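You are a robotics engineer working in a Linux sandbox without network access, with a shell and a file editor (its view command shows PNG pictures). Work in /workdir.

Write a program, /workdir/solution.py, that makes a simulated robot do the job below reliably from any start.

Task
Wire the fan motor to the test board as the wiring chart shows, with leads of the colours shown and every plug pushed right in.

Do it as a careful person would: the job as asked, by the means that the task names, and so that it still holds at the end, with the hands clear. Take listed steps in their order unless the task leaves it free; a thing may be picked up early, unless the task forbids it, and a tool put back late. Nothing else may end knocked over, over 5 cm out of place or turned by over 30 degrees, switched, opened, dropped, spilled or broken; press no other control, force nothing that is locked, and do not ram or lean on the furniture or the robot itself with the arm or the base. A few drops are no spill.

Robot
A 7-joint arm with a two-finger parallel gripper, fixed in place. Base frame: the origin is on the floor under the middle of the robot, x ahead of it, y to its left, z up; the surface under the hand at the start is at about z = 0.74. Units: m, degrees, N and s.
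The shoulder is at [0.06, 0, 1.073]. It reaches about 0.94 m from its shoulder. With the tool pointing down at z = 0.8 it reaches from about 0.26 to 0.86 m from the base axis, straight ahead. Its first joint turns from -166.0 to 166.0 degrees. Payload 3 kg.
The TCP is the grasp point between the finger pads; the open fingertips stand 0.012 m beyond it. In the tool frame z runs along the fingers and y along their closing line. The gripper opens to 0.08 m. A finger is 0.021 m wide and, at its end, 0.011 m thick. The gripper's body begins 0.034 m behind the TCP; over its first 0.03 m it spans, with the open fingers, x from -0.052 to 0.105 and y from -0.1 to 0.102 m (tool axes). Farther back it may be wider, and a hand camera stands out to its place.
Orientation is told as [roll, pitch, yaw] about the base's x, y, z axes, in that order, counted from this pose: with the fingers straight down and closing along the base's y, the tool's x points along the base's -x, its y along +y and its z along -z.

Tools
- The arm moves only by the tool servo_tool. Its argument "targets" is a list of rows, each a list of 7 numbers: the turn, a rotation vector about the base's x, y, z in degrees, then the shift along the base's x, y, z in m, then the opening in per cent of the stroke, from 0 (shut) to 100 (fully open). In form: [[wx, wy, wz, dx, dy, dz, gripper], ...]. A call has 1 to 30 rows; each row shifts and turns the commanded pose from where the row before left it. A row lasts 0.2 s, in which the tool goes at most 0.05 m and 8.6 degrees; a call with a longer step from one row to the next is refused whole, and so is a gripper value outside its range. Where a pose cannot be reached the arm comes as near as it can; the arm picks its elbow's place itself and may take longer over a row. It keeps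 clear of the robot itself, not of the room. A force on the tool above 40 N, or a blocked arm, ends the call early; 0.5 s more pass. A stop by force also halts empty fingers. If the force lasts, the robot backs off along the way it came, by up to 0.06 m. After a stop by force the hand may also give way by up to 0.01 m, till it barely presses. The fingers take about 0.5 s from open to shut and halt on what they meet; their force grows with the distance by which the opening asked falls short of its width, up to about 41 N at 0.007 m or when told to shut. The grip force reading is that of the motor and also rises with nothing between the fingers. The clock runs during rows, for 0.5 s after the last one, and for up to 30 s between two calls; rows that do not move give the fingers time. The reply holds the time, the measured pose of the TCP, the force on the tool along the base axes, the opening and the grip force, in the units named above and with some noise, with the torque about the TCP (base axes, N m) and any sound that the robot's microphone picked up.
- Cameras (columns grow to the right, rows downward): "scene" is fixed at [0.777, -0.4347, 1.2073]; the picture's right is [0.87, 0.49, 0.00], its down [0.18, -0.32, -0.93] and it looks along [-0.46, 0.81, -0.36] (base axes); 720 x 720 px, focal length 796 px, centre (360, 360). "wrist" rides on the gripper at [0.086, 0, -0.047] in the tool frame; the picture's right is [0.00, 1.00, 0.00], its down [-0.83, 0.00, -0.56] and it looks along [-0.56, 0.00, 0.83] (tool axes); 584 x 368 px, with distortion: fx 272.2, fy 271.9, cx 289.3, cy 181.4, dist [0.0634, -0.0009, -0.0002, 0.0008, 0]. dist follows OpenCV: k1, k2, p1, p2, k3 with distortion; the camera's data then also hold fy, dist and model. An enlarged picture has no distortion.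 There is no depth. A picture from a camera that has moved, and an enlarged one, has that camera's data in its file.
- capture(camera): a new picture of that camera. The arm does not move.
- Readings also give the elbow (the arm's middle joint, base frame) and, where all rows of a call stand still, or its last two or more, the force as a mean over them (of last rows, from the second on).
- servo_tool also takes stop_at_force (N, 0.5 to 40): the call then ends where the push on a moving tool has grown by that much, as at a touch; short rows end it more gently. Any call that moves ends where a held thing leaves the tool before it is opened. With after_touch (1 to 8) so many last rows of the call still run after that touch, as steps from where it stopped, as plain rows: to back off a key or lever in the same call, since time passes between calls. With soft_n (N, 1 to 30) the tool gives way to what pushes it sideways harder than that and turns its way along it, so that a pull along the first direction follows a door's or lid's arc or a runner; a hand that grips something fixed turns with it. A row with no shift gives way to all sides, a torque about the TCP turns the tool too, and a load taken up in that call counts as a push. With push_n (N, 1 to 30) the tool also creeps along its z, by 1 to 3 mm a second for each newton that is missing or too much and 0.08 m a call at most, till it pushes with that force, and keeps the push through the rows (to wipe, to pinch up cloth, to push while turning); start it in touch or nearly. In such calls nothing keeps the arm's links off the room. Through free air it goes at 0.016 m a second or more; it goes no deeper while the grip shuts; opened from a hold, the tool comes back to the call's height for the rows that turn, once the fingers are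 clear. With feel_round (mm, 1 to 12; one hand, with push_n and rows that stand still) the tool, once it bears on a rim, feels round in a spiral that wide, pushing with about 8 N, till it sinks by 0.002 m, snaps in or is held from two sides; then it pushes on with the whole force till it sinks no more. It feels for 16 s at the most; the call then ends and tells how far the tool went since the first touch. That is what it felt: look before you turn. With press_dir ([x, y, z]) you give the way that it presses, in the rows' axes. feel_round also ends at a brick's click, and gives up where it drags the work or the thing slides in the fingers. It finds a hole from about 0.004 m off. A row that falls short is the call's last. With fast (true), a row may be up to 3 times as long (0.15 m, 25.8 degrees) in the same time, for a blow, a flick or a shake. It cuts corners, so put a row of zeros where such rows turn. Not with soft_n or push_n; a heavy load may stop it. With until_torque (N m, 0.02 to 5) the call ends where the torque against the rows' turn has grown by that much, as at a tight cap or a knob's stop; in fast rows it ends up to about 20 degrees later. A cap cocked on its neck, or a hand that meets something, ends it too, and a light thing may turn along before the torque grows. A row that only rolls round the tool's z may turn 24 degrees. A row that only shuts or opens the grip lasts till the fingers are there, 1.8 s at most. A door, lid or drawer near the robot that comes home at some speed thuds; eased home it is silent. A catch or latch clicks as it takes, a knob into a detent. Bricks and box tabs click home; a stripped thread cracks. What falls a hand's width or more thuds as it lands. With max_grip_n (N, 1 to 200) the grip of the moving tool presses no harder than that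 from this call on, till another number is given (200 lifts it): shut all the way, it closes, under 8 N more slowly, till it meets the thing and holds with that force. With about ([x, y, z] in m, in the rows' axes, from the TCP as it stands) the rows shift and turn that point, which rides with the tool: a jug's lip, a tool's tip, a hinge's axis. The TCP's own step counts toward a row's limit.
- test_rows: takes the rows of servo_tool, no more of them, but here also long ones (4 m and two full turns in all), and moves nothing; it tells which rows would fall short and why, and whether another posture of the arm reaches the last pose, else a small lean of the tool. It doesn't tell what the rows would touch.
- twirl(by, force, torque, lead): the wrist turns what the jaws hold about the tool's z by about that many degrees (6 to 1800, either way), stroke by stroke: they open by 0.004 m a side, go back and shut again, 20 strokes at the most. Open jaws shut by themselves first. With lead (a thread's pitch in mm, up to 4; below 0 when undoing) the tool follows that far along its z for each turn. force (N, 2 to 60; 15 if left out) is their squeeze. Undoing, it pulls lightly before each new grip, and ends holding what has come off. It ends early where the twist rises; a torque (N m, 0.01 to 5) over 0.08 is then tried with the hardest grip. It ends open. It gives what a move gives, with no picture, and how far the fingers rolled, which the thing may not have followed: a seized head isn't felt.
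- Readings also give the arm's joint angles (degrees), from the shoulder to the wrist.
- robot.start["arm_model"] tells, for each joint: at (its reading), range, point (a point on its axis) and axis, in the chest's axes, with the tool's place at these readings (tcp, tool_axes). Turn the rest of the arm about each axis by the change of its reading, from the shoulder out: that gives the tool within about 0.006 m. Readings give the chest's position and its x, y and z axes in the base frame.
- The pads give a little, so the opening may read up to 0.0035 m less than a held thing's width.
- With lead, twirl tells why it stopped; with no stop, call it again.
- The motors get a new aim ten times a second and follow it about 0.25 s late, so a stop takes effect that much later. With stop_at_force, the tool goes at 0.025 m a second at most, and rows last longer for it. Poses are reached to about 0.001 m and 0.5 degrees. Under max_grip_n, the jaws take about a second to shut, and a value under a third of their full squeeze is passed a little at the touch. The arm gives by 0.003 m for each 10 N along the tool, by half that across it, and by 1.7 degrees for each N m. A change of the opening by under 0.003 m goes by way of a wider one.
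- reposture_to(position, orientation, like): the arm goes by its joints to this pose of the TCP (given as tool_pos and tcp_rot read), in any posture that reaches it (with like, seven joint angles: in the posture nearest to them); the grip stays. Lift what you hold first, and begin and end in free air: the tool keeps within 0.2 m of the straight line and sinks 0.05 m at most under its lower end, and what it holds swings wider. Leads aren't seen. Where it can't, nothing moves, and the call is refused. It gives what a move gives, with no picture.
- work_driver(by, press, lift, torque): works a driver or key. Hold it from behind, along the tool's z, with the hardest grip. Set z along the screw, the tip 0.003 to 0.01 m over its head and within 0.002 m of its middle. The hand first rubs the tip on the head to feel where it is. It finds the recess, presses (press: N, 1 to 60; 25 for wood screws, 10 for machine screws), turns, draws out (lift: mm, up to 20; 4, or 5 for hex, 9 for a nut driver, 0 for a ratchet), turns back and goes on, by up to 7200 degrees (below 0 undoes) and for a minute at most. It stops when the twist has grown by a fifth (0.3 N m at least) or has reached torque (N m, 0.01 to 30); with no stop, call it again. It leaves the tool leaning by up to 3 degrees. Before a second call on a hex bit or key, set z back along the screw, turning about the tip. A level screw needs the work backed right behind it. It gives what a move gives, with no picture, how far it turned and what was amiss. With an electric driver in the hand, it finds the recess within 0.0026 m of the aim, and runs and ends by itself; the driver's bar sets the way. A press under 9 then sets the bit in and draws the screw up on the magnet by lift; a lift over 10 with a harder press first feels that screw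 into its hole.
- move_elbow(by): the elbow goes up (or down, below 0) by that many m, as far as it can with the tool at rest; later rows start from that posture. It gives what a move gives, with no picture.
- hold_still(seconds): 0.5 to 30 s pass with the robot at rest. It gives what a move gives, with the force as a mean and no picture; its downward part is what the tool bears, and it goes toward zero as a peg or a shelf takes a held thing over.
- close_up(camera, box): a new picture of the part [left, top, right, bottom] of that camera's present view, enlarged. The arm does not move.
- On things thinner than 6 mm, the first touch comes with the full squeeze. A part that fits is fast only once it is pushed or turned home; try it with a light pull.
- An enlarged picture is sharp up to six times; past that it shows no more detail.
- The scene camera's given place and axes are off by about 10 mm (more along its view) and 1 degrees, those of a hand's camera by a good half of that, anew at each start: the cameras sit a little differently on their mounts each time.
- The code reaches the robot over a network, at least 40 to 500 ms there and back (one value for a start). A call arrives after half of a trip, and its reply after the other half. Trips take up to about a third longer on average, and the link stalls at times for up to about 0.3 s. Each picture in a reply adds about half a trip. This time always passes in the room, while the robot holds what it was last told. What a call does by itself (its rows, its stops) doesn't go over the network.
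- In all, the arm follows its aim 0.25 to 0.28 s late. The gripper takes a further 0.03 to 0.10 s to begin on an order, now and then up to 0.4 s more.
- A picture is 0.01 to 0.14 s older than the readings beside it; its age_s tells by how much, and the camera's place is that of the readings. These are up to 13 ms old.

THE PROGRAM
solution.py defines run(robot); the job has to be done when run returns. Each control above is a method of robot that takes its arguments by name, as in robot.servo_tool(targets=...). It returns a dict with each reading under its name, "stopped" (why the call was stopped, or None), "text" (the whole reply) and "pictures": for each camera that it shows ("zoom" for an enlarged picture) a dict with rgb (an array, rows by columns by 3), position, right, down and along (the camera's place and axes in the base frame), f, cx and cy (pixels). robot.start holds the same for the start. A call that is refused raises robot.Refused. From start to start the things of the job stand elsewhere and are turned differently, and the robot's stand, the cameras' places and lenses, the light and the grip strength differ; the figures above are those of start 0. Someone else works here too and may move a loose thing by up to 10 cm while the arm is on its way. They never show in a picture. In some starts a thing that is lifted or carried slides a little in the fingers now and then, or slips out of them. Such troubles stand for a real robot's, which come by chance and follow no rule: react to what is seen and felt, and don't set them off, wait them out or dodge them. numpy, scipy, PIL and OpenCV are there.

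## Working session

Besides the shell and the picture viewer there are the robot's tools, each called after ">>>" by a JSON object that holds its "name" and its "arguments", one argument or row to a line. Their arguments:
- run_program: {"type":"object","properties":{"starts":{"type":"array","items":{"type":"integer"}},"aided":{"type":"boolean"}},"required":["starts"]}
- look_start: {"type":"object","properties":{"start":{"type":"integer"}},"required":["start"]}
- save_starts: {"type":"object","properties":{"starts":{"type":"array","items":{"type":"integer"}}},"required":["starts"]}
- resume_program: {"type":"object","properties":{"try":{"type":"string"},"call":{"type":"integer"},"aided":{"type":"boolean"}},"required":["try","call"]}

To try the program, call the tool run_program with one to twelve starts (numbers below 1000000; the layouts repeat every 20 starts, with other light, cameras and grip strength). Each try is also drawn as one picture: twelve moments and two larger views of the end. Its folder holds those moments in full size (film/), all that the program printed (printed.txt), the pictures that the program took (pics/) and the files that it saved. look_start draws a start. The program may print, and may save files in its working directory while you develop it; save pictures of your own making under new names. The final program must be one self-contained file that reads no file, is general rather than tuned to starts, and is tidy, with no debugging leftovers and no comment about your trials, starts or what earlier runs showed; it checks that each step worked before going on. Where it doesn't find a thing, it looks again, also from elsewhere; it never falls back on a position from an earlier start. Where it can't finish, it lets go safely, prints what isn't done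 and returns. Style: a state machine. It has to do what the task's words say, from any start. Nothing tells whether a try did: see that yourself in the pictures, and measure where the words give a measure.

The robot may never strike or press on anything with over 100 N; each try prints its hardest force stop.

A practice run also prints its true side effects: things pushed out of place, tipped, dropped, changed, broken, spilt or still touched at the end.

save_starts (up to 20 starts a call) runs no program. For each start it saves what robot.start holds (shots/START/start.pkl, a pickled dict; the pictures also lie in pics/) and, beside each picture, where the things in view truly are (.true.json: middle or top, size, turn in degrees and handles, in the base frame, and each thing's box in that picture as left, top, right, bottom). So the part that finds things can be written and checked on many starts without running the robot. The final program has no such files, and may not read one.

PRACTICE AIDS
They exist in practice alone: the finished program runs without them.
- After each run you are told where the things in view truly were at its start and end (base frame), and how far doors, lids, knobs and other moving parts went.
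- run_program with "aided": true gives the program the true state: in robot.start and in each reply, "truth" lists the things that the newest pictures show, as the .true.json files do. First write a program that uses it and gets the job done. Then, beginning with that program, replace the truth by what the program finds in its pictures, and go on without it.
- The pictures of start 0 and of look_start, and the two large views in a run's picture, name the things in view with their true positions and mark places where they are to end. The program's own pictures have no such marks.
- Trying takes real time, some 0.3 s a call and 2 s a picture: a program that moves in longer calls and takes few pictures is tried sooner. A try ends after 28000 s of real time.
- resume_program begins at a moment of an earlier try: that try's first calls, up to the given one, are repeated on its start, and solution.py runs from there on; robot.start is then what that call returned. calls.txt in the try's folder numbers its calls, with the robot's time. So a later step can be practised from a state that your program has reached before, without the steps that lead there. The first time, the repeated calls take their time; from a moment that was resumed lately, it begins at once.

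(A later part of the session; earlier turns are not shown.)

View /workdir/v/a.png

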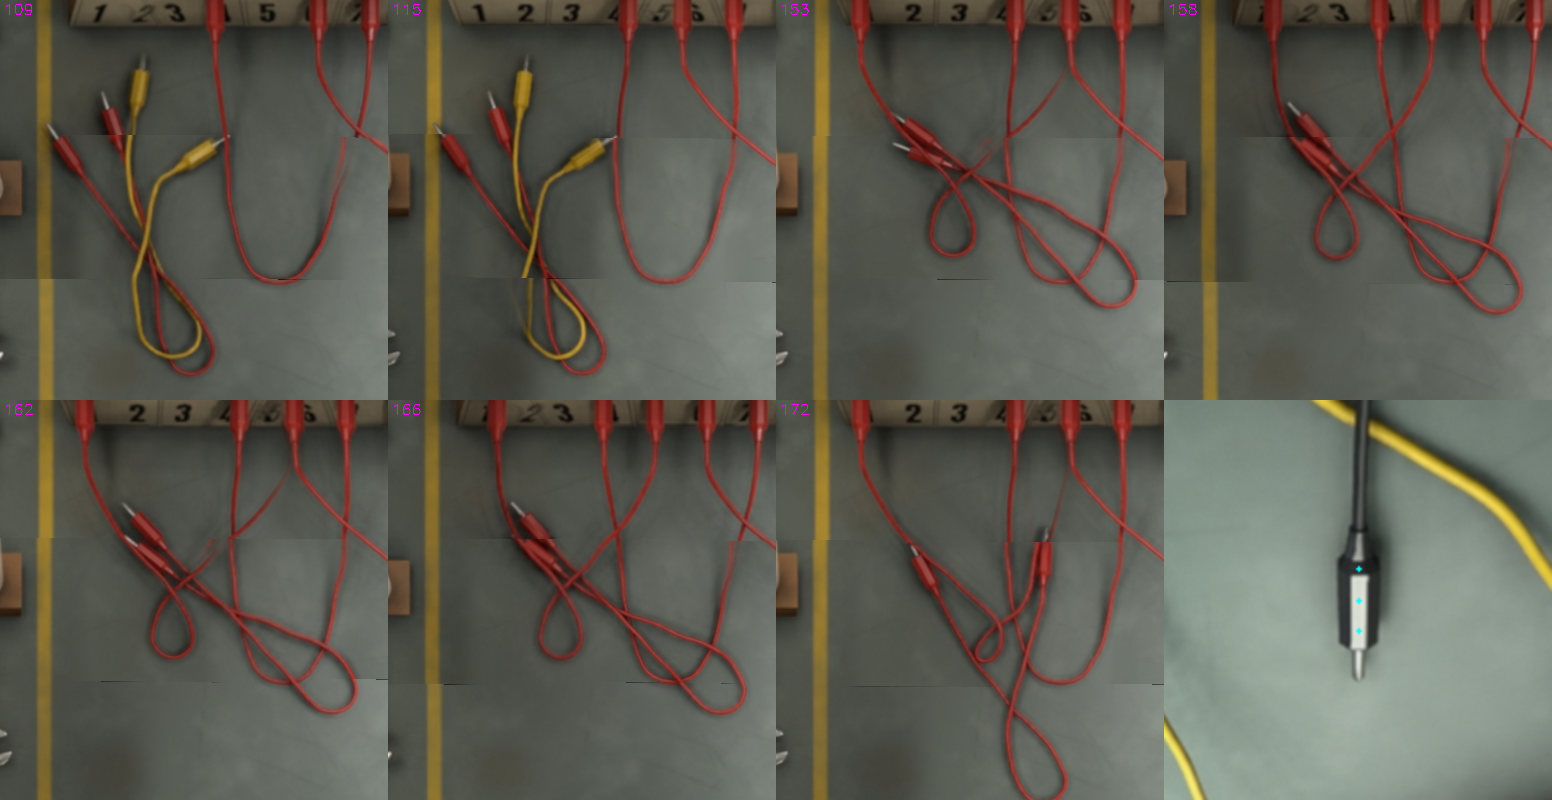

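```bash
cd /workdir; ls; wc -l src/*.py dev/*.py; cat src/10_base.py
```

```text
dev
pics
runs
shots
solution.py
src
start0
v
   331 src/10_base.py
   175 src/20_board.py
    67 src/25_chart.py
   181 src/30_plugs.py
    63 src/40_cables.py
   197 src/50_grips.py
    50 src/60_order.py
   397 src/70_job.py
    23 dev/ba0.py
    23 dev/ba1.py
     6 dev/ba2.py
    23 dev/ba3.py
    18 dev/bench.py
    22 dev/c1.py
    13 dev/c2.py
    43 dev/c3.py
     9 dev/ch.py
    33 dev/chaos.py
    10 dev/endb.py
    27 dev/ex.py
    44 dev/exp1.py
    71 dev/hook.py
     8 dev/hv.py
    12 dev/ih.py
    12 dev/info.py
    12 dev/kin.py
    15 dev/lay.py
    38 dev/lib0.py
    11 dev/m.py
    10 dev/mont.py
    16 dev/o1.py
    19 dev/o2.py
    21 dev/p1.py
    13 dev/p2.py
    25 dev/pin.py
    23 dev/proj.py
    20 dev/rect.py
    16 dev/run_collect.py
    21 dev/seat.py
    19 dev/sm.py
     8 dev/t1.py
    20 dev/t2.py
    44 dev/t_end.py
    52 dev/u.py
    35 dev/x1.py
  2296 total
"""Wire the fan motor to the test board with the test leads, as the wiring chart shows."""
import collections
import contextlib
import copy
import functools
import itertools

import cv2
import numpy as np
from scipy import ndimage
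from scipy.optimize import least_squares
from scipy.spatial.transform import Rotation

# Sizes of the equipment, in metres.
BENCH_Z = 0.74
SOCKET_PITCH = 0.037
SOCKET_HEIGHT = 0.045
DISC_WIDTH = 0.0143
BOARD_HEIGHT = 0.080
BOX_SOCKETS = (10, 4)
CHART_LEAN = 20.0
PLUG_RADIUS = 0.006
PIN_LENGTH = 0.018
BODY_LENGTH = 0.026
TAIL_LENGTH = 0.038
CABLE_RADIUS = 0.002
CABLE_LENGTH = 0.424
CABLE_STEP = 0.008
HANGING = 0.49
COLOURS = ("red", "yellow", "black")

# The hand.
STROKE = 0.08
SHUT = 0.0008
FINGER_TIP = 0.012
FINGER_HALF = 0.0105
FINGER_THICK = 0.011
GRIP_BACK = 0.0155
CAMERA_AT = np.array([0.0864, 0.0, -0.0473])
FRAME = (0, 0, 584, 368)
TOOL_DOWN = np.diag([-1.0, 1.0, -1.0])
UP = np.array([0.0, 0.0, 1.0])


class Trouble(Exception):
    """A step did not work; the text says which."""


def unit(v):
    return v / np.linalg.norm(v, axis=-1, keepdims=True)


def heading(degrees):
    a = np.radians(degrees)
    return np.array([np.cos(a), np.sin(a), 0.0])


def bearing(v):
    return np.degrees(np.arctan2(v[1], v[0]))


def ramp(values, low, high):
    return np.clip((values - low) / (high - low), 0.0, 1.0)


def wrap(degrees):
    return (degrees + 180.0) % 360.0 - 180.0


def attitude(yaw, pitch=0.0, roll=0.0):
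    """Tool axes for a hand that faces along yaw; below zero, pitch leans the hand back."""
    return Rotation.from_euler("xyz", [roll, pitch, yaw], degrees=True).as_matrix() @ TOOL_DOWN


def moved(pose, shift):
    return pose[0] + shift, pose[1]


def turn_between(start, end):
    return Rotation.from_matrix(end[1] @ start[1].T).as_rotvec(degrees=True)


def between(start, end, share):
    turn = Rotation.from_rotvec(share * turn_between(start, end), degrees=True)
    return start[0] + share * (end[0] - start[0]), turn.as_matrix() @ start[1]


class Frame:
    """Axes on the bench: x into the face of the board, y to the left, z up from the bench top."""

    def __init__(self, origin=(0.0, 0.0, BENCH_Z), yaw=0.0):
        self.origin = np.array(origin, float)
        self.axes = Rotation.from_euler("z", yaw, degrees=True).as_matrix()

    def pose(self, position, axes):
        return self.axes.T @ (np.asarray(position) - self.origin), self.axes.T @ axes


class Arm:
    """Moves the hand to poses in a frame, and keeps the last readings."""

    def __init__(self, robot):
        self.robot = robot
        self.frame = Frame()
        self.reply = robot.start
        self.gap = STROKE
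        self.snapped = self.popped = False
        self.aim = self.pose

    def use_frame(self, frame):
        old = self.frame
        self.aim = frame.pose(old.origin + old.axes @ self.aim[0], old.axes @ self.aim[1])
        self.frame = frame

    @property
    def pose(self):
        roll, pitch, yaw = self.reply["tcp_rot"]
        return self.frame.pose(self.reply["tool_pos"], attitude(yaw, pitch, roll))

    @property
    def force(self):
        return self.frame.axes.T @ self.reply.get("mean force", self.reply["force"])

    @property
    def opening(self):
        return self.reply["opening"]

    def note(self, reply):
        """Keep a reply, and the sounds of a plug going home or coming loose."""
        self.reply = reply
        self.snapped |= "snap" in str(reply.get("heard"))
        self.popped |= "pop" in str(reply.get("heard"))

    def row(self, start, end):
        turn, shift = turn_between(start, end), end[0] - start[0]
        percent = np.clip(100.0 * self.gap / STROKE, 0.0, 100.0)
        return np.r_[self.frame.axes @ turn, self.frame.axes @ shift, percent].tolist()

    def move(self, *poses, gap=None, step=0.045, rest=0, **options):
        """Go through the poses in straight lines. False if the hand was stopped or fell short."""
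        self.gap = self.gap if gap is None else gap
        way = [self.aim]
        for start, end in zip([self.aim, *poses], poses):
            count = int(max(np.linalg.norm(end[0] - start[0]) / step, np.linalg.norm(turn_between(start, end)) / 8.4))
            way += [between(start, end, share) for share in np.linspace(0, 1, count + 2)[1:]]
        way += way[-1:] * (rest if poses else max(rest, 1))
        for first in range(0, len(way) - 1, 30):
            part = way[first:first + 31]
            self.note(self.robot.servo_tool(targets=list(map(self.row, part, part[1:])), **options))
            self.aim = part[-1]
            if self.reply["stopped"]:
                self.aim = self.aim_after_stop(part[0], part[-1])
                return False
            if self.distance_to(self.aim) > 0.007 or np.abs(turn_between(self.pose, self.aim)).max() > 3:
                self.aim = self.pose
                return False
        return True

    def glide(self, pose):
        """Speed up and slow down over the time of one swing of a hanging lead, so that it is not set swinging."""
        count = int(np.linalg.norm(pose[0] - self.aim[0]) / 0.03) + 1
        shares = np.convolve(np.ones(count), [0.5, 1, 1, 1, 1, 1, 1, 0.5]).cumsum()
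        return self.move(*[between(self.aim, pose, share) for share in shares / shares[-1]])

    def creep(self, pose, force, step=0.005, most=15.0):
        """Go slowly to a pose, past touches that give way. False if something holds the hand back."""
        left = []
        while not self.move(pose, step=step, stop_at_force=force) and self.reply["stopped"]:
            left.append(self.distance_to(pose))
            if len(left) > 5 or (len(left) > 1 and left[-2] - left[-1] < 0.002) or np.linalg.norm(self.force) > most:
                return False
        return True

    def shut(self):
        """Close the fingers gently, and only then squeeze."""
        self.move(gap=0.0, rest=2, max_grip_n=7)
        self.move(rest=2, max_grip_n=200)

    def unwind(self, pose):
        """If the upper arm has wound round, take a posture like the first one, at this pose in free air."""
        first = self.robot.start["joint angles"]
        if abs(self.reply["joint angles"][2] - first[2]) > 50:
            self.move(pose, rest=1)
            with contextlib.suppress(self.robot.Refused):
                self.robot.reposture_to(position=list(map(float, self.reply["tool_pos"])), like=list(map(float, first)),
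                                        orientation=list(map(float, self.reply["tcp_rot"])))
            self.move(rest=15)

    def distance_to(self, pose):
        return np.linalg.norm(self.pose[0] - pose[0])

    def allowing_lag(self, pose):
        """The aim that brings the hand to this position if it lags as it does now."""
        return moved(self.aim, pose[0] - self.pose[0])

    def feel_round(self, direction):
        """Press along a direction and feel round for a hole."""
        self.note(self.robot.servo_tool(targets=[[0.0] * 7] * 3, push_n=12, feel_round=7,
                                        press_dir=(self.frame.axes @ direction).tolist()))
        self.aim = self.pose

    def aim_after_stop(self, start, end):
        position, axes = self.pose
        if "row's line" in self.reply["stopped"] and np.allclose(start[1], end[1], atol=1e-3):
            along = unit(end[0] - start[0] + 1e-12)
            return start[0] + along * ((position - start[0]) @ along), end[1]
        return position, axes


class View:
    """An undistorted picture of the hand's camera, with the camera's corrected pose."""

    def __init__(self, picture, frame, mount, hand=None, gap=STROKE):
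        self.rgb = picture["rgb"]
        self.hand, self.gap = hand, gap
        self.f = picture["f"]
        self.centre = np.array([picture["cx"], picture["cy"]]) - 0.5
        left, _, right = np.linalg.svd(np.array([picture["right"], picture["down"], picture["along"]]).T)
        self.given = frame.pose(picture["position"], left @ right)
        self.set_mount(mount)

    def set_mount(self, mount):
        position, axes = self.given
        self.position = position + axes @ mount[:3]
        self.axes = axes @ Rotation.from_rotvec(mount[3:6]).as_matrix()

    def depth(self, points):
        return (points - self.position) @ self.axes[:, 2]

    def project(self, points):
        q = (points - self.position) @ self.axes
        return self.centre + self.f * q[..., :2] / np.maximum(q[..., 2:], 1e-4)

    def rays(self, pixels):
        xy = (np.asarray(pixels, float) - self.centre) / self.f
        return np.concatenate([xy, np.ones_like(xy[..., :1])], -1) @ self.axes.T

    def on_level(self, pixels, height):
        rays = self.rays(pixels)
        return self.position + rays * (height - self.position[2]) / np.minimum(rays[..., 2:], -1e-3)

    def ground(self):
        """Where each pixel's ray meets the bench."""
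        return self.on_level(np.mgrid[:self.rgb.shape[1], :self.rgb.shape[0]].T, 0.0)

    def homography(self, corner, across, down):
        """From the cells (column, row) of a flat grid to pixels."""
        lens = np.array([[self.f, 0, self.centre[0]], [0, self.f, self.centre[1]], [0, 0, 1]])
        return lens @ self.axes.T @ np.column_stack([across, down, corner - self.position])

    def clear(self):
        """One where the fingers do not hide the room."""
        mask = np.ones(self.rgb.shape[:2], np.float32)
        for side in (1, -1):
            corners = np.array([[x, side * (self.gap / 2 + y), z] for x in (-0.011, 0.011)
                                for y, z in ((-0.002, 0.013), (0.013, 0.013), (0.0, -0.034), (0.033, -0.034))])
            pixels = self.project(self.hand[0] + corners @ self.hand[1].T)
            cv2.fillConvexPoly(mask, cv2.convexHull(pixels.astype(np.int32)), 0)
        return mask

    def against_bench(self):
        """The picture divided by the colour of the bench round each pixel, and that colour's brightness."""
        rgb = cv2.GaussianBlur(self.rgb.astype(np.float32), (0, 0), 0.6) + 4
        shade = rgb / rgb.mean(2, keepdims=True)
        usual = shade[self.ground()[..., 0] < 0][::7]
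        for _ in range(3):
            tint = np.median(usual, axis=0)
            off = np.abs(usual - tint).max(1)
            usual = usual[off <= np.percentile(off, 70)]
        plain = (np.abs(shade - tint).max(2) < 0.07) * self.clear + 1e-4
        sums = cv2.resize(np.dstack([rgb * plain[..., None], plain]), None, None, 0.25, 0.25, cv2.INTER_AREA)
        sums = cv2.resize(cv2.GaussianBlur(sums, (0, 0), 0.005 * self.f / self.position[2]), plain.shape[::-1])
        return rgb * sums[..., 3:] / sums[..., :3], sums[..., 1] / sums[..., 3]

    def shine(self):
        """How much each pixel looks like part of a thin bright streak, as on a plug's pin."""
        white = self.against_bench[0].min(2)
        streaks = cv2.morphologyEx(white, cv2.MORPH_TOPHAT, np.ones((7, 7)))
        return ramp(np.minimum(streaks, white - 0.95), 0.06, 0.25).astype(np.float32) * self.clear

    def paint(self):
        """For each pixel: how red, yellow and black it is against the bench, and how much it counts."""
        (r, g, b), light = np.moveaxis(self.against_bench[0], 2, 0), self.against_bench[1]
        glare = 1 + ramp(g * light, 130, 250)
        red = ramp(glare * (r - g - np.maximum(g - b, 0)) / r, 0.19, 0.45)
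        yellow = ramp(glare * (g - b - 0.7 * np.abs(r - g)) / g, 0.16, 0.38)
        hue = np.minimum(*[cv2.GaussianBlur(np.log(c / g), (0, 0), 0.9) for c in (r, b)])
        black = ramp(hue - 0.04 * np.clip(np.log(np.maximum(r, g)), -1.0, 0.3), 0.016, 0.04)
        black *= 1 - np.maximum.reduce([ramp(r / g, 1.15, 1.3), yellow, self.shine])
        counts = np.maximum.reduce([1 - self.shine, red, yellow])
        return np.dstack([red, yellow, black, counts]).astype(np.float32) * self.clear[..., None]

    def sample(self, layer, points):
        pixels = self.project(points.reshape(-1, 3)).astype(np.float32)
        values = cv2.remap(layer, np.resize(pixels, (len(pixels) // 256 + 1, 256, 2)), None, cv2.INTER_LINEAR)
        return values.reshape(-1, *layer.shape[2:])[:len(pixels)].reshape(points.shape[:-1] + layer.shape[2:])

    def paint_at(self, points):
        return self.sample(self.paint, points)

    def without(self, plugs):
        """The same view, in which the pixels of these plugs do not count."""
        view = copy.copy(self)
        view.paint = self.paint.copy()
        for plug in plugs:
            if self.depth(plug.middle) > 0.03:
                corners = self.project(plug.hull()).astype(np.float32)
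                cv2.fillConvexPoly(view.paint, np.round(cv2.convexHull(corners)).astype(np.int32), 0)
        return view


class Eye:
    """The hand's camera, with the error of its mount once that is measured."""

    def __init__(self, arm):
        self.arm = arm
        self.mount = np.zeros(6)

    def look(self, box=FRAME):
        reply = self.arm.robot.close_up(camera="wrist", box=[int(b) for b in box])
        return View(reply["pictures"]["zoom"], self.arm.frame, self.mount, self.arm.pose, self.arm.opening)


def pose_for_camera(place, axes):
    return np.asarray(place) - axes @ CAMERA_AT, axes
```

```bash
cd /workdir; cat src/70_job.py
```

```text
# ---------------------------------------------------------------- the job

class Job:
    """A state machine: each state is a method that returns the next one, or raises Trouble."""

    MOST_SETBACKS = 30
    REST = np.array([-0.16, -0.26, 0.40]), attitude(0, 0)

    def __init__(self, robot):
        self.arm = Arm(robot)
        self.eye = Eye(self.arm)
        self.sockets, self.wires, self.standing, self.views = {}, [], np.zeros((0, 3)), []
        self.seated, self.free_ends, self.loose, self.tried = {}, {}, [], []
        self.wire = self.socket = self.plug = self.grip = self.held = self.laid = None
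        self.fallback, self.setbacks = self.find_board, 0

    def run(self):
        state = self.find_board
        while state:
            try:
                state = state()
            except (Trouble, self.arm.robot.Refused) as trouble:
                print(f"Setback: {trouble}.")
                self.setbacks += 1
                state = self.recover if self.setbacks <= self.MOST_SETBACKS + 2 else self.report

    # ---- getting to know the place

    def find_board(self):
        self.sockets = measure_board(self.arm, self.eye)
        return self.read_chart

    def read_chart(self):
        """Read the chart from one place after another, till two readings agree."""
        self.fallback, readings = self.read_chart, []
        for x, y in itertools.product((-0.24, -0.30), (-0.18, -0.25, -0.11)):
            wires = read_wires(self.look_from(x, y, 0.36, -50, (92, 50, 492, 300) if x > -0.27 else FRAME))
            if wires and wires in readings:
                self.wires = wires
                return self.find_neighbours
            readings.append(wires)
        raise Trouble("the chart could not be read")

    def find_neighbours(self):
        """Measure the things that stand to the left and right of the leads."""
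        self.fallback = self.survey
        for y in (0.01, -0.60):
            pair = [self.look_from(-0.21, y + aside, 0.26, 12) for aside in (0.0, 0.05)]
            self.standing = np.vstack([self.standing, standing_points(*pair)])
        return self.survey

    def survey(self):
        """See that the seated plugs are still in, and find the loose ones; look again if one is missing."""
        self.views = []
        for sweep in range(2):
            self.views += self.look_along_bench(self.setbacks + sweep)
            self.check_seated()
            wanted = collections.Counter(wire.colour for wire in self.wires for n in wire.ends if n not in self.seated)
            found = find_plugs(self.views, self.seated.values(), self.loose)
            missing = wanted - collections.Counter(plug.colour for plug in found if plug.score > 0.5)
            if not missing:
                break
        if not wanted:
            return self.press_again if self.arm.popped else self.withdraw
        strangers = self.unclaimed()
        self.loose = [plug for colour, count in wanted.items()
                      for plug in [plug for plug in found if plug.colour == colour][:count]]
        for socket, expected in self.free_ends.items():
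            plugs = [plug for plug in self.unclaimed() if plug.colour == expected.colour]
            self.free_ends[socket] = other_end(self.cable_views(), self.seated[self.partner(socket)], expected,
                                               plugs, strangers, not missing[expected.colour]) or expected
        return self.choose

    # ---- taking hold

    def choose(self):
        """Pick the next plug, its wire and the grip. A begun lead comes first; at worst it is begun anew."""
        moves = [(0.0, plug, self.wire_at(socket)) for socket, plug in self.free_ends.items() if plug in self.loose]
        moves += [(5.5, self.seated[self.partner(socket)], self.wire_at(socket)) for socket in self.free_ends]
        begun = {plug.colour for plug in self.free_ends.values()}
        wires = [wire for wire in self.wires if not set(wire.ends) & set(self.seated)]
        moves += [(10.0 + cost + 3 * ramp(-plug.score, -0.6, -0.3), plug, wire) for cost, plug, wire in
                  rank_moves(likely_leads(self.unclaimed()), wires, self.sockets) if plug.colour not in begun]
        least, grip_for = np.inf, functools.cache(self.best_grip)
        for cost, plug, wire in sorted(moves, key=lambda move: move[0]):
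            if cost < least and cost + grip_for(plug).cost < least:
                least, self.plug, self.wire, self.grip = cost + grip_for(plug).cost, plug, wire, grip_for(plug)
        if least == np.inf:
            raise Trouble("no plug that is still wanted was seen within reach")
        return self.approach

    def approach(self):
        """Stand over the plug and see that it is still there."""
        hold, entry = self.grip.hold, self.grip.entry
        self.tried.append(hold.point)
        self.arm.move(moved(entry, max(0.105 - entry[0][2], 0.04) * UP), gap=STROKE, rest=2)
        if np.linalg.norm((self.arm.pose[0] - entry[0])[:2]) > 0.012:
            raise Trouble("the hand did not get over the plug")
        if self.plug.is_gone([self.eye.look()], -0.024, -0.002):
            raise Trouble("the plug is no longer where it was")
        return self.reach

    def reach(self):
        """Come down between the cables with the fingers shut, open them over the hold, and go down round it."""
        arm, grip = self.arm, self.grip
        arm.move(moved(grip.entry, max(0.078 - grip.entry[0][2], 0.015) * UP), gap=0.0, rest=2)
        arm.creep(arm.allowing_lag(grip.entry), 5.0)
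        if arm.pose[0][2] > grip.entry[0][2] + 0.005:
            raise Trouble("the hand met something on its way down")
        over = moved(grip.pose, (grip.entry[0][2] - grip.pose[0][2]) * UP)
        if np.linalg.norm((over[0] - arm.pose[0])[:2]) > 0.003:
            arm.creep(arm.allowing_lag(over), 6.0)
        arm.move(gap=grip.gap, rest=1)
        for _ in range(2):
            error = (over[0] - arm.pose[0]) * (1, 1, 0)
            if np.linalg.norm(error) > 0.0012:
                arm.move(moved(arm.aim, 0.7 * error.clip(-0.005, 0.005)), rest=1)
        arm.creep(arm.allowing_lag(grip.pose), 4.0, step=0.0022)
        if arm.pose[0][2] > pose_over(grip.hold.point, grip.pose[1], max(grip.hold.point[2] - 0.0005, 0.004))[0][2]:
            raise Trouble("the fingers did not get down round the lead")
        return self.take

    def take(self):
        """Close the fingers, and note how the plug lies in them or before them."""
        arm, hold = self.arm, self.grip.hold
        if arm.force[2] > 2.0:
            arm.move(moved(arm.aim, 0.0003 * (arm.force[2] - 1.0) * UP), rest=1)
        arm.shut()
        if not (self.holding() if hold.radius == PLUG_RADIUS else arm.opening > SHUT):
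            arm.move(gap=self.grip.gap, rest=1)
            raise Trouble("the fingers did not close on what they should")
        position, axes = arm.pose
        middle, axis = (self.plug.middle - position) @ axes * (1, 0, 1), unit(self.plug.axis @ axes * (1, 0, 1))
        if hold.radius == CABLE_RADIUS:
            axis = unit(middle * (1, 0, 0))
            middle = axis * np.linalg.norm(self.plug.middle - position)
        self.held = Plug(self.plug.colour, middle + axis * BODY_LENGTH / 2, axis)
        if self.plug in self.seated.values():
            return self.unplug
        if hold.purpose == "lay aside":
            self.setbacks += 1
            return self.put_down
        return self.carry if set(self.wire.ends) & set(self.seated) else self.lift

    def unplug(self):
        """Pull a begun lead out again: lifting it will bring up its other plug, wherever that lies."""
        self.socket, = set(self.wire.ends) & set(self.seated)
        del self.seated[self.socket], self.free_ends[self.partner(self.socket)]
        self.setbacks += 1
        popped = self.arm.popped
        self.draw_back()
        self.arm.popped = popped
        self.check_hold()
        return self.lift

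    # ---- bringing a plug to its socket

    def lift(self):
        """Draw the whole lead up till it hangs free of the others. The pin dips, so that cables slide off it."""
        (x, y, _), axes = self.arm.aim
        x, yaw = min(x, -0.10), bearing(-axes[:, 0])
        self.tow(moved(self.arm.aim, 0.02 * UP), (np.array([x, y, 0.12]), attitude(yaw, 28)),
                 (np.array([x, y, 0.32]), attitude(yaw / 2, 28)), (np.array([x, y, HANGING + 0.04]), attitude(0, -12)))
        self.arm.unwind((np.array([-0.16, y, HANGING + 0.1]), attitude(0, -12)))
        return self.lay

    def lay(self):
        """Lower the hanging lead so that its other plug lies down on a clear spot, pointing at the board."""
        arm, views = self.arm, []
        middle = np.mean([self.sockets[n][0][1] for n in self.wire.ends])
        for aside in np.array([0.05, -0.05]) * np.sign(arm.aim[0][1] - middle):
            arm.glide((np.array([-0.19, middle + aside, HANGING + 0.06]), attitude(0, 10)))
            views.append(self.eye.look((132, 0, 452, 200)))
        self.check_hold()
        self.socket, self.laid = landing(views, self.wire, self.sockets)
        touch = self.laid.at(-0.02) * (1, 1, 0) + (0.042, 0.0, HANGING), attitude(0, -6)
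        arm.glide(moved(touch, 0.05 * UP))
        over = self.pose_for_nose(-PIN_LENGTH - 0.013, 0.028)
        far = moved(touch, -0.12 * self.laid.axis - 0.14 * UP)
        arm.move(touch, far, between(far, over, 0.75), step=0.02)
        self.tow(over)
        return self.insert

    def carry(self):
        """Bring a lead's second plug over to its socket: the farther, the higher, to keep the cable off the others."""
        (x, y, _), axes = self.arm.aim
        self.socket, = set(self.wire.ends) - set(self.seated)
        over = self.pose_for_nose(-PIN_LENGTH - 0.013, 0.028)
        height = over[0][2] + min(0.02 + 0.5 * abs(over[0][1] - y), 0.13)
        self.tow(moved(self.arm.aim, 0.02 * UP), (np.array([min(x, -0.10), y, height]), axes),
                 (np.array([min(x, -0.10), over[0][1], height]), over[1]), over)
        return self.insert

    def insert(self):
        """Set the pin before its socket and push it in gently. If it meets the rim, feel for the hole."""
        arm = self.arm
        for depth in (-0.013, -0.006):
            arm.creep(self.pose_for_nose(depth - PIN_LENGTH), 6.0)
            self.check_hold()
        if arm.distance_to(self.pose_for_nose(-0.006 - PIN_LENGTH)) > 0.008:
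            raise Trouble(f"the plug did not get to socket {self.socket}")
        arm.snapped = False
        arm.move(arm.allowing_lag(self.pose_for_nose(0.003)), step=0.005, stop_at_force=7.0)
        self.check_hold()
        if self.depth() < -0.011:
            arm.feel_round(self.inward())
        return self.push_home

    def push_home(self):
        """Push till the plug snaps home. Failing that, feel round once more, then take it farther back."""
        arm = self.arm
        for remedy in (self.feel_again, self.grip_farther_back, None):
            self.check_hold()
            arm.move(arm.pose, rest=1)
            arm.move(moved(arm.aim, 0.02 * self.inward()), step=0.002, stop_at_force=21.0)
            if arm.snapped:
                return self.release
            if remedy:
                remedy()
        raise Trouble(f"the plug did not go home in socket {self.socket}")

    def release(self):
        self.seated[self.socket], self.held = Plug(self.plug.colour, self.sockets[self.socket][0], self.inward()), None
        if not self.free_ends.pop(self.socket, None):
            self.free_ends[self.partner(self.socket)] = self.laid
        self.loose = [plug for plug in self.loose if plug is not self.plug]
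        self.leave_socket()
        return self.survey

    # ---- mending and ending

    def recover(self):
        if self.held and self.arm.opening > SHUT:
            return self.put_down
        self.held = None
        return self.fallback if self.setbacks <= self.MOST_SETBACKS else self.withdraw

    def put_down(self):
        """Lay the held plug on a free part of the bench, pointing at the board as far as the wrist allows."""
        arm, held = self.arm, self.held
        self.draw_back()
        position, axes = arm.pose
        yaw = np.clip(bearing(-axes[:, 0]) - bearing(axes @ held.axis), -85, 85)
        axes = attitude(yaw, np.clip(-np.degrees(np.arctan2(held.axis[2], abs(held.axis[0]))), -16, 16))
        ahead = axes @ held.middle * (1, 1, 0)
        anchor = next((self.seated[n].nose for n in self.wire.ends if n in self.seated), position)
        clutter = cable_points(self.views, np.array([-0.135, position[1], 0.0]), 0.14)
        place = free_place(pose_over(position * (1, 1, 0), axes, 0.002), ahead, clutter, self.relief(self.plug), anchor)
        height = np.clip(position[2], 0.07, 0.12) + 0.8 * np.linalg.norm(ahead)
        if not self.draw(moved(arm.aim, (height - position[2]) * UP),
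                         moved(place, (height - place[0][2]) * UP + ahead / 3)):
            place = pose_over(arm.pose[0] * (1, 1, 0), arm.pose[1], 0.002)
        arm.creep(moved(place, 0.03 * UP), 4.0, step=0.015)
        arm.creep(place, 4.0, step=0.003)
        arm.move(gap=0.024, rest=1)
        for socket, plug in self.free_ends.items():
            if plug is self.plug:
                self.free_ends[socket] = Plug(plug.colour, arm.pose[0] + axes @ held.nose, axes @ held.axis)
        self.loose, self.held = [plug for plug in self.loose if plug is not self.plug], None
        return self.recover

    def press_again(self):
        """A plug was heard to come loose, so push each one home once more."""
        arm = self.arm
        arm.popped = False
        for place, yaw in self.sockets.values():
            grip = place - 0.024 * heading(yaw) + 0.008 * UP, attitude(yaw, -6)
            arm.move(moved(grip, 0.055 * UP), gap=0.022, rest=2)
            arm.creep(arm.allowing_lag(grip), 4.0)
            arm.shut()
            arm.move(moved(arm.aim, 0.016 * heading(yaw)), step=0.002, stop_at_force=21.0)
            self.leave_socket()
        return self.survey

    def withdraw(self):
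        self.rise(0.2)
        if self.sockets:
            self.arm.move(self.REST, gap=STROKE)
        return self.report

    def report(self):
        if not self.wires:
            print("Not done: no lead is plugged in, since the board or the chart could not be made out.")
        for colour, ends in self.wires:
            if not set(ends) <= set(self.seated):
                print(f"Not done: the {colour} lead from socket {ends[0]} to socket {ends[1]}.")

    # ---- small steps

    def rise(self, height):
        if self.arm.aim[0][2] < height:
            self.arm.move(moved(self.arm.aim, (height - self.arm.aim[0][2]) * UP))

    def look_from(self, x, y, height, pitch, box=FRAME):
        self.rise(0.11)
        self.arm.move(pose_for_camera((x, y, height), attitude(0, pitch)), gap=STROKE, rest=3)
        return self.eye.look(box)

    def look_along_bench(self, variant):
        """Views from a zigzag of places over the leads; the next variant takes the opposite corners."""
        stations = [((-0.16, y, 0.26, 14), (-0.28, y, 0.27, 19))[(k + variant) % 2]
                    for k, y in enumerate(np.linspace(-0.60, 0.06, 7))]
        self.rise(0.11)
        self.arm.unwind(self.REST)
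        views = [self.look_from(*station) for station in stations[::1 if self.arm.pose[0][1] < -0.27 else -1]]
        discount_tape(views)
        return views

    def draw(self, *poses):
        """Draw a lead through some poses, gently enough not to pull a plug out. False if it catches."""
        return all(self.arm.creep(pose, 4.0, step=0.015, most=5.5) and self.arm.opening > SHUT for pose in poses)

    def tow(self, *poses):
        free = self.draw(*poses)
        self.check_hold()
        if not free:
            raise Trouble("the lead caught on something")

    def draw_back(self):
        """Draw the held plug straight back from the board till its pin is free."""
        if self.arm.pose[0][0] > -0.045:
            self.arm.creep(moved(self.arm.pose, (-0.047 - self.arm.pose[0][0], 0, 0)), 25.0)

    def feel_again(self):
        self.arm.move(self.arm.pose, rest=1)
        self.arm.feel_round(self.inward())

    def grip_farther_back(self):
        if self.depth() > -0.011:
            self.arm.move(self.arm.pose, rest=1)
            self.arm.move(gap=0.02, rest=1)
            self.arm.move(moved(self.arm.aim, -0.006 * self.inward()), rest=1)
            self.arm.shut()

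    def leave_socket(self):
        self.arm.move(self.arm.pose, step=0.003, rest=2)
        self.arm.move(gap=0.022, rest=1)
        self.arm.move(moved(self.arm.aim, (-0.004, 0, 0.0)), moved(self.arm.aim, (-0.012, 0, 0.05)))

    # ---- checks and measures

    def check_seated(self):
        for socket, plug in list(self.seated.items()):
            if plug.is_gone(self.views, -0.036, -0.012):
                print(f"The plug has come out of socket {socket}.")
                del self.seated[socket]
                if not self.free_ends.pop(self.partner(socket), None):
                    self.free_ends[socket] = plug

    def check_hold(self):
        if not self.holding():
            raise Trouble("the plug slipped from the fingers")

    def holding(self):
        return 0.009 < self.arm.opening < 0.0128

    def best_grip(self, plug):
        """The cheapest grip on a plug's lead; a place that was tried before costs more."""
        relief, views, best = self.relief(plug), self.cable_views(), Grip(np.inf, *[None] * 4)
        for hold in itertools.islice(holds(plug, views), None if plug in self.loose else 2):
            tries = sum(np.linalg.norm(point - hold.point) < 0.008 for point in self.tried)
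            hold = hold._replace(cost=hold.cost + 1.6 * tries)
            if hold.cost < best.cost:
                best = plan_grip(hold, relief, cable_points(views, hold.point, 0.056), best)
        return best

    def cable_views(self):
        return [view.without([*self.loose, *self.seated.values()]) for view in self.views]

    def relief(self, besides):
        return Relief(self.sockets, self.standing, set(self.seated.values()) - {besides}, set(self.loose) - {besides})

    def unclaimed(self):
        return [plug for plug in self.loose if plug not in self.free_ends.values()]

    def wire_at(self, socket):
        return next(wire for wire in self.wires if socket in wire.ends)

    def partner(self, socket):
        return sum(self.wire_at(socket).ends) - socket

    def inward(self):
        return heading(self.sockets[self.socket][1])

    def pose_for_nose(self, depth, raised=0.0):
        """The hand's pose that sets the held plug square to its socket, with its nose this far in."""
        place, yaw = self.sockets[self.socket]
        axes = attitude(yaw, -np.degrees(np.arctan2(self.held.axis[2], -self.held.axis[0])))
        return place + depth * self.inward() + raised * UP - axes @ self.held.nose, axes

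    def depth(self):
        position, axes = self.arm.pose
        return (position + axes @ self.held.nose - self.sockets[self.socket][0]) @ self.inward()


def run(robot):
    Job(robot).run()
```

```bash
cd /workdir; cat src/30_plugs.py src/40_cables.py src/60_order.py
```

```text
# ---------------------------------------------------------------- the plugs

class Plug:
    """A plug: nose is the middle of its body's front, and axis points along its pin."""

    def __init__(self, colour, nose, axis, score=1.0):
        self.colour, self.nose, self.axis, self.score = colour, nose, axis, score

    def at(self, along):
        return self.nose + np.multiply.outer(along, self.axis)

    @property
    def middle(self):
        return self.at(-BODY_LENGTH / 2)

    def hull(self):
        """Points that enclose the coloured part, with a margin."""
        side = unit(np.cross(UP, self.axis))
        ring = np.array([c * side + s * np.cross(self.axis, side) for c, s, _ in map(heading, range(0, 360, 45))])
        return np.vstack([self.at(along) + radius * ring for along, radius in
                          ((0.0015, 0.0078), (-BODY_LENGTH - 0.001, 0.0078), (-TAIL_LENGTH, 0.003))])

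    def is_gone(self, views, first, last):
        """Whether the views show more of the background than of the plug along a stretch of it."""
        side = unit(np.cross(UP, self.axis))
        points = self.at(np.linspace(first, last, 10))[:, None] + np.multiply.outer((-0.002, 0.0, 0.002), side)
        paints = np.array([view.paint_at(points) for view in views])
        return bareness(paints).sum() > paints[..., COLOURS.index(self.colour)].sum() + 6

    def apart_from(self, other):
        return np.linalg.norm(self.middle - other.middle)

    def levelled(self):
        """The same plug, set flat on the bench if it is as good as flat."""
        if self.middle[2] > PLUG_RADIUS + 0.0015 or abs(self.axis[2]) > 0.1:
            return self
        axis = heading(bearing(self.axis))
        middle = self.middle * (1, 1, 0) + PLUG_RADIUS * UP
        return Plug(self.colour, middle + axis * BODY_LENGTH / 2, axis, self.score)


def plug_outline(along, aside, slant=0.0):
    """One inside the coloured part of a plug and zero outside, seen at a slant to its axis."""
    bulge = slant * np.sqrt(np.maximum(PLUG_RADIUS ** 2 - aside ** 2, 0.0))
    radius = np.interp(along + bulge, [-TAIL_LENGTH, -BODY_LENGTH - 0.003, -BODY_LENGTH], [0.002, 0.004, 0.0066])
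    return ramp(np.minimum(radius - np.abs(aside), bulge + 0.0005 - along), -0.001, 0.001)


def discount_tape(views):
    """Yellow stripes that are wider than a cable and run right across the bench are tape."""
    across = np.arange(-0.75, 0.2, 0.001)
    paint = sum(view.paint_at(np.dstack(np.meshgrid(np.linspace(-0.3, -0.02, 57), across, 0.0))) for view in views)
    tape = np.percentile(paint[..., 1] / np.maximum(paint[..., 3], 0.5), 40, axis=1) > 0.3
    tape = ndimage.binary_dilation(ndimage.binary_opening(tape, np.ones(8)), np.ones(7))
    for view in views:
        covered = np.interp(view.ground()[..., 1], across, tape, 0, 0) * view.paint[..., 1]
        view.paint -= covered[..., None] * np.float32([0, 1, 0, 0.65])


def bareness(paint):
    return (paint[..., 3] - paint[..., :3].sum(-1)).clip(0)


@functools.cache
def plug_stencils(cell):
    """For each yaw: weights for a plug's colour, with bare bench on its left or its right, and for its pin."""
    offsets = np.dstack([*np.mgrid[-17:18, -17:18][::-1], np.zeros((35, 35))]).reshape(-1, 3) * cell
    yaws, colours, pins = np.repeat(np.arange(0, 360, 12), 2), [], []
    for yaw, side in zip(yaws, itertools.cycle((1, -1))):
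        along, aside = offsets @ heading(yaw) - BODY_LENGTH / 2, offsets @ heading(yaw + 90)
        window = (np.abs(aside) < 0.011) & (along > -0.044) & (along < 0.007)
        inside = plug_outline(along, aside) * window
        outside = (window - inside) * np.where((along > 0) | (along < -0.03), 2.0, 1.0)
        outside *= np.where(side * aside > PLUG_RADIUS, 0.2, 1.0)
        pin = ramp(-np.abs(aside), -0.003, -0.001) * (along > 0.001) * (along < 0.014)
        colours.append((inside / inside.sum() - outside / outside.sum()) / 2)
        pins.append(pin / pin.sum())
    return yaws, np.float32(colours).T, np.float32(pins).T


def plug_guesses(views):
    """Rough poses where the pictures, laid flat at some height, show the outline of a plug."""
    cell, corner, cells = 0.002, np.array([-0.38, -0.72, 0.0]), (196, 450)
    levels = (0.006, 0.014, 0.024, 0.035, 0.046, 0.057)
    yaws, outlines, pins = plug_stencils(cell)

    def laid_flat(layers, level):
        maps = [view.homography(corner + level * UP, heading(0) * cell, heading(90) * cell) for view in views]
        return np.array([cv2.warpPerspective(layer, h, cells, flags=cv2.INTER_LINEAR | cv2.WARP_INVERSE_MAP)
                         for layer, h in zip(layers, maps)])

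    def patches(flat):
        padded = np.pad(flat, [(17, 17), (17, 17)] + [(0, 0)] * (flat.ndim - 2))
        return np.lib.stride_tricks.sliding_window_view(padded, (35, 35), (0, 1))

    scores, turns = np.zeros((2, len(levels), cells[1], cells[0], 3))
    for level, score, turn in zip(levels, scores, turns):
        paints = laid_flat([view.paint for view in views], level)
        shine = laid_flat([view.shine for view in views], level).sum(0)
        seen, bare = paints[..., :3].sum(0), bareness(paints).sum(0)[..., None]
        signed = (seen - bare) / (seen + bare + 0.7)
        thick = np.nonzero(cv2.GaussianBlur(signed, (0, 0), 1.5) > 0.1)
        fits = patches(signed)[thick].reshape(-1, 35 * 35) @ outlines
        fits += 0.5 * patches(shine / (shine + bare[..., 0] + 0.7))[thick[:2]].reshape(-1, 35 * 35) @ pins
        score[thick], turn[thick] = fits.max(1), yaws[fits.argmax(1)]
    peaks = np.argwhere((scores > 0.4) & (scores == ndimage.maximum_filter(scores, (3, 5, 5, 1))))
    for peak in sorted(map(tuple, peaks), key=lambda peak: -scores[peak])[:30]:
        level, row, col, colour = peak
        middle, axis = corner + [col * cell, row * cell, levels[level]], heading(turns[peak])
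        yield Plug(COLOURS[colour], middle + axis * BODY_LENGTH / 2, axis, scores[peak])


def pin_shown(views, plug):
    """How clearly the views show the shine of a plug's pin."""
    side = unit(np.cross(UP, plug.axis))
    points = plug.at(np.linspace(0.003, 0.013, 6))[:, None] + np.linspace(-0.002, 0.002, 5)[:, None] * side
    shine = sum(view.sample(view.shine, points).max(1).sum() for view in views)
    bare = sum(bareness(view.paint_at(points)).min(1).sum() for view in views)
    return shine / (shine + bare + 2.0)


def fit_plug(views, guess):
    """Move a plug till its outline matches in the nearest views; the score says how well."""
    along, aside = np.meshgrid(np.arange(-0.044, 0.009, 0.002), np.linspace(-0.01, 0.01, 17))
    index = COLOURS.index(guess.colour)
    views = [view for view in views if view.sample(view.clear, guess.at(along[0])).mean() > 0.6]
    views = sorted(views, key=lambda view: np.linalg.norm(view.position - guess.middle))[:6]
    if len(views) < 2:
        return Plug(guess.colour, guess.nose, guess.axis, 0.0)

    def posed(values):
        axis = unit(heading(bearing(guess.axis) + values[3]) + np.tan(np.radians(values[4])) * UP)
        return Plug(guess.colour, guess.middle + values[:3] / 1000 + axis * BODY_LENGTH / 2, axis)

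    def compare(plug):
        for view in views:
            ray = unit(plug.middle - view.position)
            side = np.cross(plug.axis, ray)
            paint = view.paint_at(plug.at(along) + aside[..., None] * unit(side))
            others = np.delete(paint[..., :3], index, -1) @ (1.0, index == 2)
            outline = plug_outline(along, aside, abs(plug.axis @ ray) / np.linalg.norm(side))
            yield paint[..., index], outline, np.maximum(paint[..., 3] - others, paint[..., index])

    def misfit(values):
        errors = [seen - outline + (1 - weight) * (0.7 * outline + 0.15)
                  for seen, outline, weight in compare(posed(values))]
        return np.r_[np.ravel(errors), values[4] / 8]

    def slopes(values):
        return np.column_stack([(misfit(values + step) - misfit(values - step)) / (2 * step.sum())
                                for step in np.diag([0.5, 0.5, 0.7, 1.5, 2.0])])

    plug = posed(least_squares(misfit, np.zeros(5), slopes, x_scale=[1, 1, 1, 3, 3], ftol=1e-3, max_nfev=15).x)
    seen, outline, weight = map(np.array, zip(*compare(plug)))

    def filled(part):
        return ((seen + 0.05) * part).sum() / ((weight + 0.1) * part).sum()

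    body = [filled((outline > 0.9) & (side * aside > 0.002) & (end * (along + 0.013) > 0) & (along > -0.026))
            for side in (1, -1) for end in (1, -1)]
    ahead = filled((outline == 0) & (along > 0.002) & (np.abs(np.abs(aside) - 0.004) < 0.0016))
    neck = filled((outline == 0) & (along < -0.032) & (np.abs(aside) < PLUG_RADIUS + 0.001))
    shape = min(*body, filled((outline > 0.9) & (along < -0.03)) + 0.2) - (ahead + neck) / 2
    plug.score = 0.7 * shape + 0.3 * pin_shown(views, plug)
    return plug


def find_plugs(views, seated, before):
    """The loose plugs in the views, beginning where they were before. What one explains cannot count for another."""
    views, plugs = [view.without(seated) for view in views], []
    for guesses, least in ((before, 0.7), (None, 0.65), (None, 0.45), (before, 0.3)):
        for guess in plug_guesses(views) if guesses is None else guesses:
            body = sum(view.paint_at(guess.at(np.linspace(-0.022, -0.004, 7))).mean(0) for view in views)
            if body[COLOURS.index(guess.colour)] > max(0.5, bareness(body)):
                plug = fit_plug(views, guess)
                if plug.score > least and plug.middle[2] > 0.0025:
                    plugs.append(plug.levelled())
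                    views = [view.without([plug]) for view in views]
    return sorted(plugs, key=lambda plug: -plug.score)


# ---------------------------------------------------------------- the cables

def cable_points(views, place, reach):
    """The points round a place, and before the board, that every view shows on a cable."""
    low = place * (1, 1, 0) + (-reach, -reach, 0.002)
    high = np.minimum(place + (reach, reach, 0.06), (-0.004, np.inf, np.inf))
    points = np.stack(np.meshgrid(*[np.arange(a, b, 0.002) for a, b in zip(low, high)]), -1).reshape(-1, 3)
    paints = np.array([view.paint_at(points) for view in views])
    total = paints.sum(0)
    bare = (paints[..., 3] - paints[..., :3].max(2)).sum(0)
    return points[(total[:, 3] > 1.8) & (bare < 0.2 * total[:, 3]) & (total[:, :3].max(1) > 0.55 * total[:, 3])]


def follow_cable(views, plug, steps):
    """Grow smooth paths from a plug's tail along its colour; after each step yield the paths and their costs."""
    index = COLOURS.index(plug.colour)
    bends = np.radians([angle * heading(360 * k / count)[:2] for angle, count in
                        ((0, 1), (7, 6), (15, 10), (25, 14), (37, 14)) for k in range(count)])
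    paths, costs = plug.at(np.array([[CABLE_STEP, 0.0]]) - TAIL_LENGTH), np.zeros(1)
    for _ in range(steps):
        ahead = unit(paths[:, -1] - paths[:, -2])
        side = unit(np.cross(UP, ahead) + 1e-6)
        ways = unit(ahead[:, None] + np.tan(bends) @ np.stack([side, np.cross(ahead, side)], 1))
        ends = (paths[:, -1:] + CABLE_STEP * ways).reshape(-1, 3)
        paints = np.array([view.paint_at(ends) for view in views])
        bare = (paints[..., 3] - (paints[..., index] + paints[..., :3].max(-1)) / 2).sum(0)
        cost = (costs[:, None] + 1.5 * (bends ** 2).sum(1)).ravel() + (bare + 0.2) / (paints[..., 3].sum(0) + 0.5)
        cost += 0.7 * ends[:, 2].clip(0) + 0.4 * ramp(-ends[:, 2], 0.0, 0.005) + ramp(ends[:, 0], -0.004, 0.0)
        order = np.argsort(cost)[:3000]
        cells = np.round(ends[order] / 0.003) @ (1e6, 1e3, 1) + 1e9 * np.round(ways[..., 0].flat[order])
        best = order[np.sort(np.unique(cells, return_index=True)[1])[:200]]
        paths, costs = np.concatenate([paths[best // len(bends)], ends[best, None]], axis=1), cost[best]
        yield paths, costs


def joining_costs(views, plug, others):
    """For each other plug, the cost of the best two paths from the tails that meet to make one cable's length."""
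    count, joins = round(CABLE_LENGTH / CABLE_STEP), []
    outward = list(follow_cable(views, plug, count))
    for other in others:
        inward, least = list(follow_cable(views, other, count)), np.inf
        for first, second in itertools.product(range(0, count, 2), range(count)):
            excess = (first + second + 1 - count) * CABLE_STEP
            if abs(excess) < 0.025:
                (paths, costs), (other_paths, other_costs) = outward[first], inward[second]
                off = ((paths[:, None, -2:] - other_paths[:, :-3:-1]) ** 2).sum((2, 3)) / 0.0057 ** 2
                least = min(least, (costs[:, None] + other_costs + off).min() + (excess / 0.02) ** 2)
        joins.append(least)
    return np.array(joins)


def other_end(views, seated, expected, plugs, strangers, all_seen):
    """Which plug shares a seated plug's cable: by the cable, and by lying newly near where it is expected."""
    if len(plugs) < 2 and all_seen:
        return plugs[0]
    doubts = joining_costs(views, seated, plugs).clip(0, 20)
    for k, plug in enumerate(plugs):
        doubts[k] += 3 * np.log1p(plug.apart_from(expected) / 0.03)
        doubts[k] += 12 * any(plug.apart_from(stranger) < 0.005 for stranger in strangers)
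    best, second = np.sort(np.r_[doubts, np.inf, np.inf])[:2]
    return plugs[doubts.argmin()] if best < min(second - 1.5, 25 if all_seen else 14) else None


# ---------------------------------------------------------------- the order of work

def hanging_cable(first, second):
    """Roughly where a cable runs, seen from above, between plugs in two sockets."""
    t = np.linspace(0, 1, 60)[:, None]
    reach = 0.5 * CABLE_LENGTH * (1 - (np.linalg.norm(first - second) / CABLE_LENGTH) ** 2) ** 0.8
    return first + (second - first) * t * t * (3 - 2 * t) - heading(0) * (TAIL_LENGTH + 4 * reach * t * (1 - t))


def likely_leads(plugs):
    """The loose plugs in groups that seem to belong to one lead each: alike in colour, and side by side."""
    def doubt(pair):
        apart = pair[0].nose - pair[1].nose
        return np.linalg.norm(apart) + 2 * abs(apart @ (pair[0].axis + pair[1].axis))

    leads, left = [], list(plugs)
    for a, b in sorted(itertools.combinations(plugs, 2), key=doubt):
        if a.colour == b.colour and a in left and b in left:
            leads.append((a, b))
            left = [plug for plug in left if plug not in (a, b)]
    return leads + [(plug,) for plug in left]


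def rank_moves(leads, wires, sockets):
    """Each way to go on, as (cost, plug, wire). The cost is for the loose plugs that finished cables will cover."""
    @functools.cache
    def covers(wire, lead):
        path = hanging_cable(*[sockets[n][0] for n in wire.ends])
        harms = []
        for plug in lead:
            apart = np.linalg.norm((path - plug.middle)[:, :2], axis=1).min()
            harms.append(np.exp(-(apart / 0.02) ** 2) * (1 + ramp(-plug.middle[0], 0.08, 0.13))
                         + np.exp(-(apart / 0.03) ** 2) * 1.5 * ramp(plug.middle[0], -0.08, -0.055))
        crossings = sum(np.linalg.norm((path - plug.at(-0.1))[:, :2], axis=1).min() < 0.03 for plug in lead)
        return (np.mean(harms) + min(harms) + 0.15 * crossings) * (1.5 if lead[0].colour == "black" else 1.0)

    def moves(leads, wires):
        for lead, wire in itertools.product(leads, wires):
            if lead[0].colour == wire.colour:
                others = leads - {lead}
                yield least(others, wires - {wire}) + sum(covers(wire, other) for other in others), lead, wire

    @functools.cache
    def least(leads, wires):
        return min((move[0] for move in moves(leads, wires)), default=0.0)

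    return [(cost + 0.3 * abs(plug.middle[1] - sockets[wire.ends[0]][0][1]), plug, wire)
            for cost, lead, wire in moves(frozenset(leads), frozenset(wires)) for plug in lead]
```

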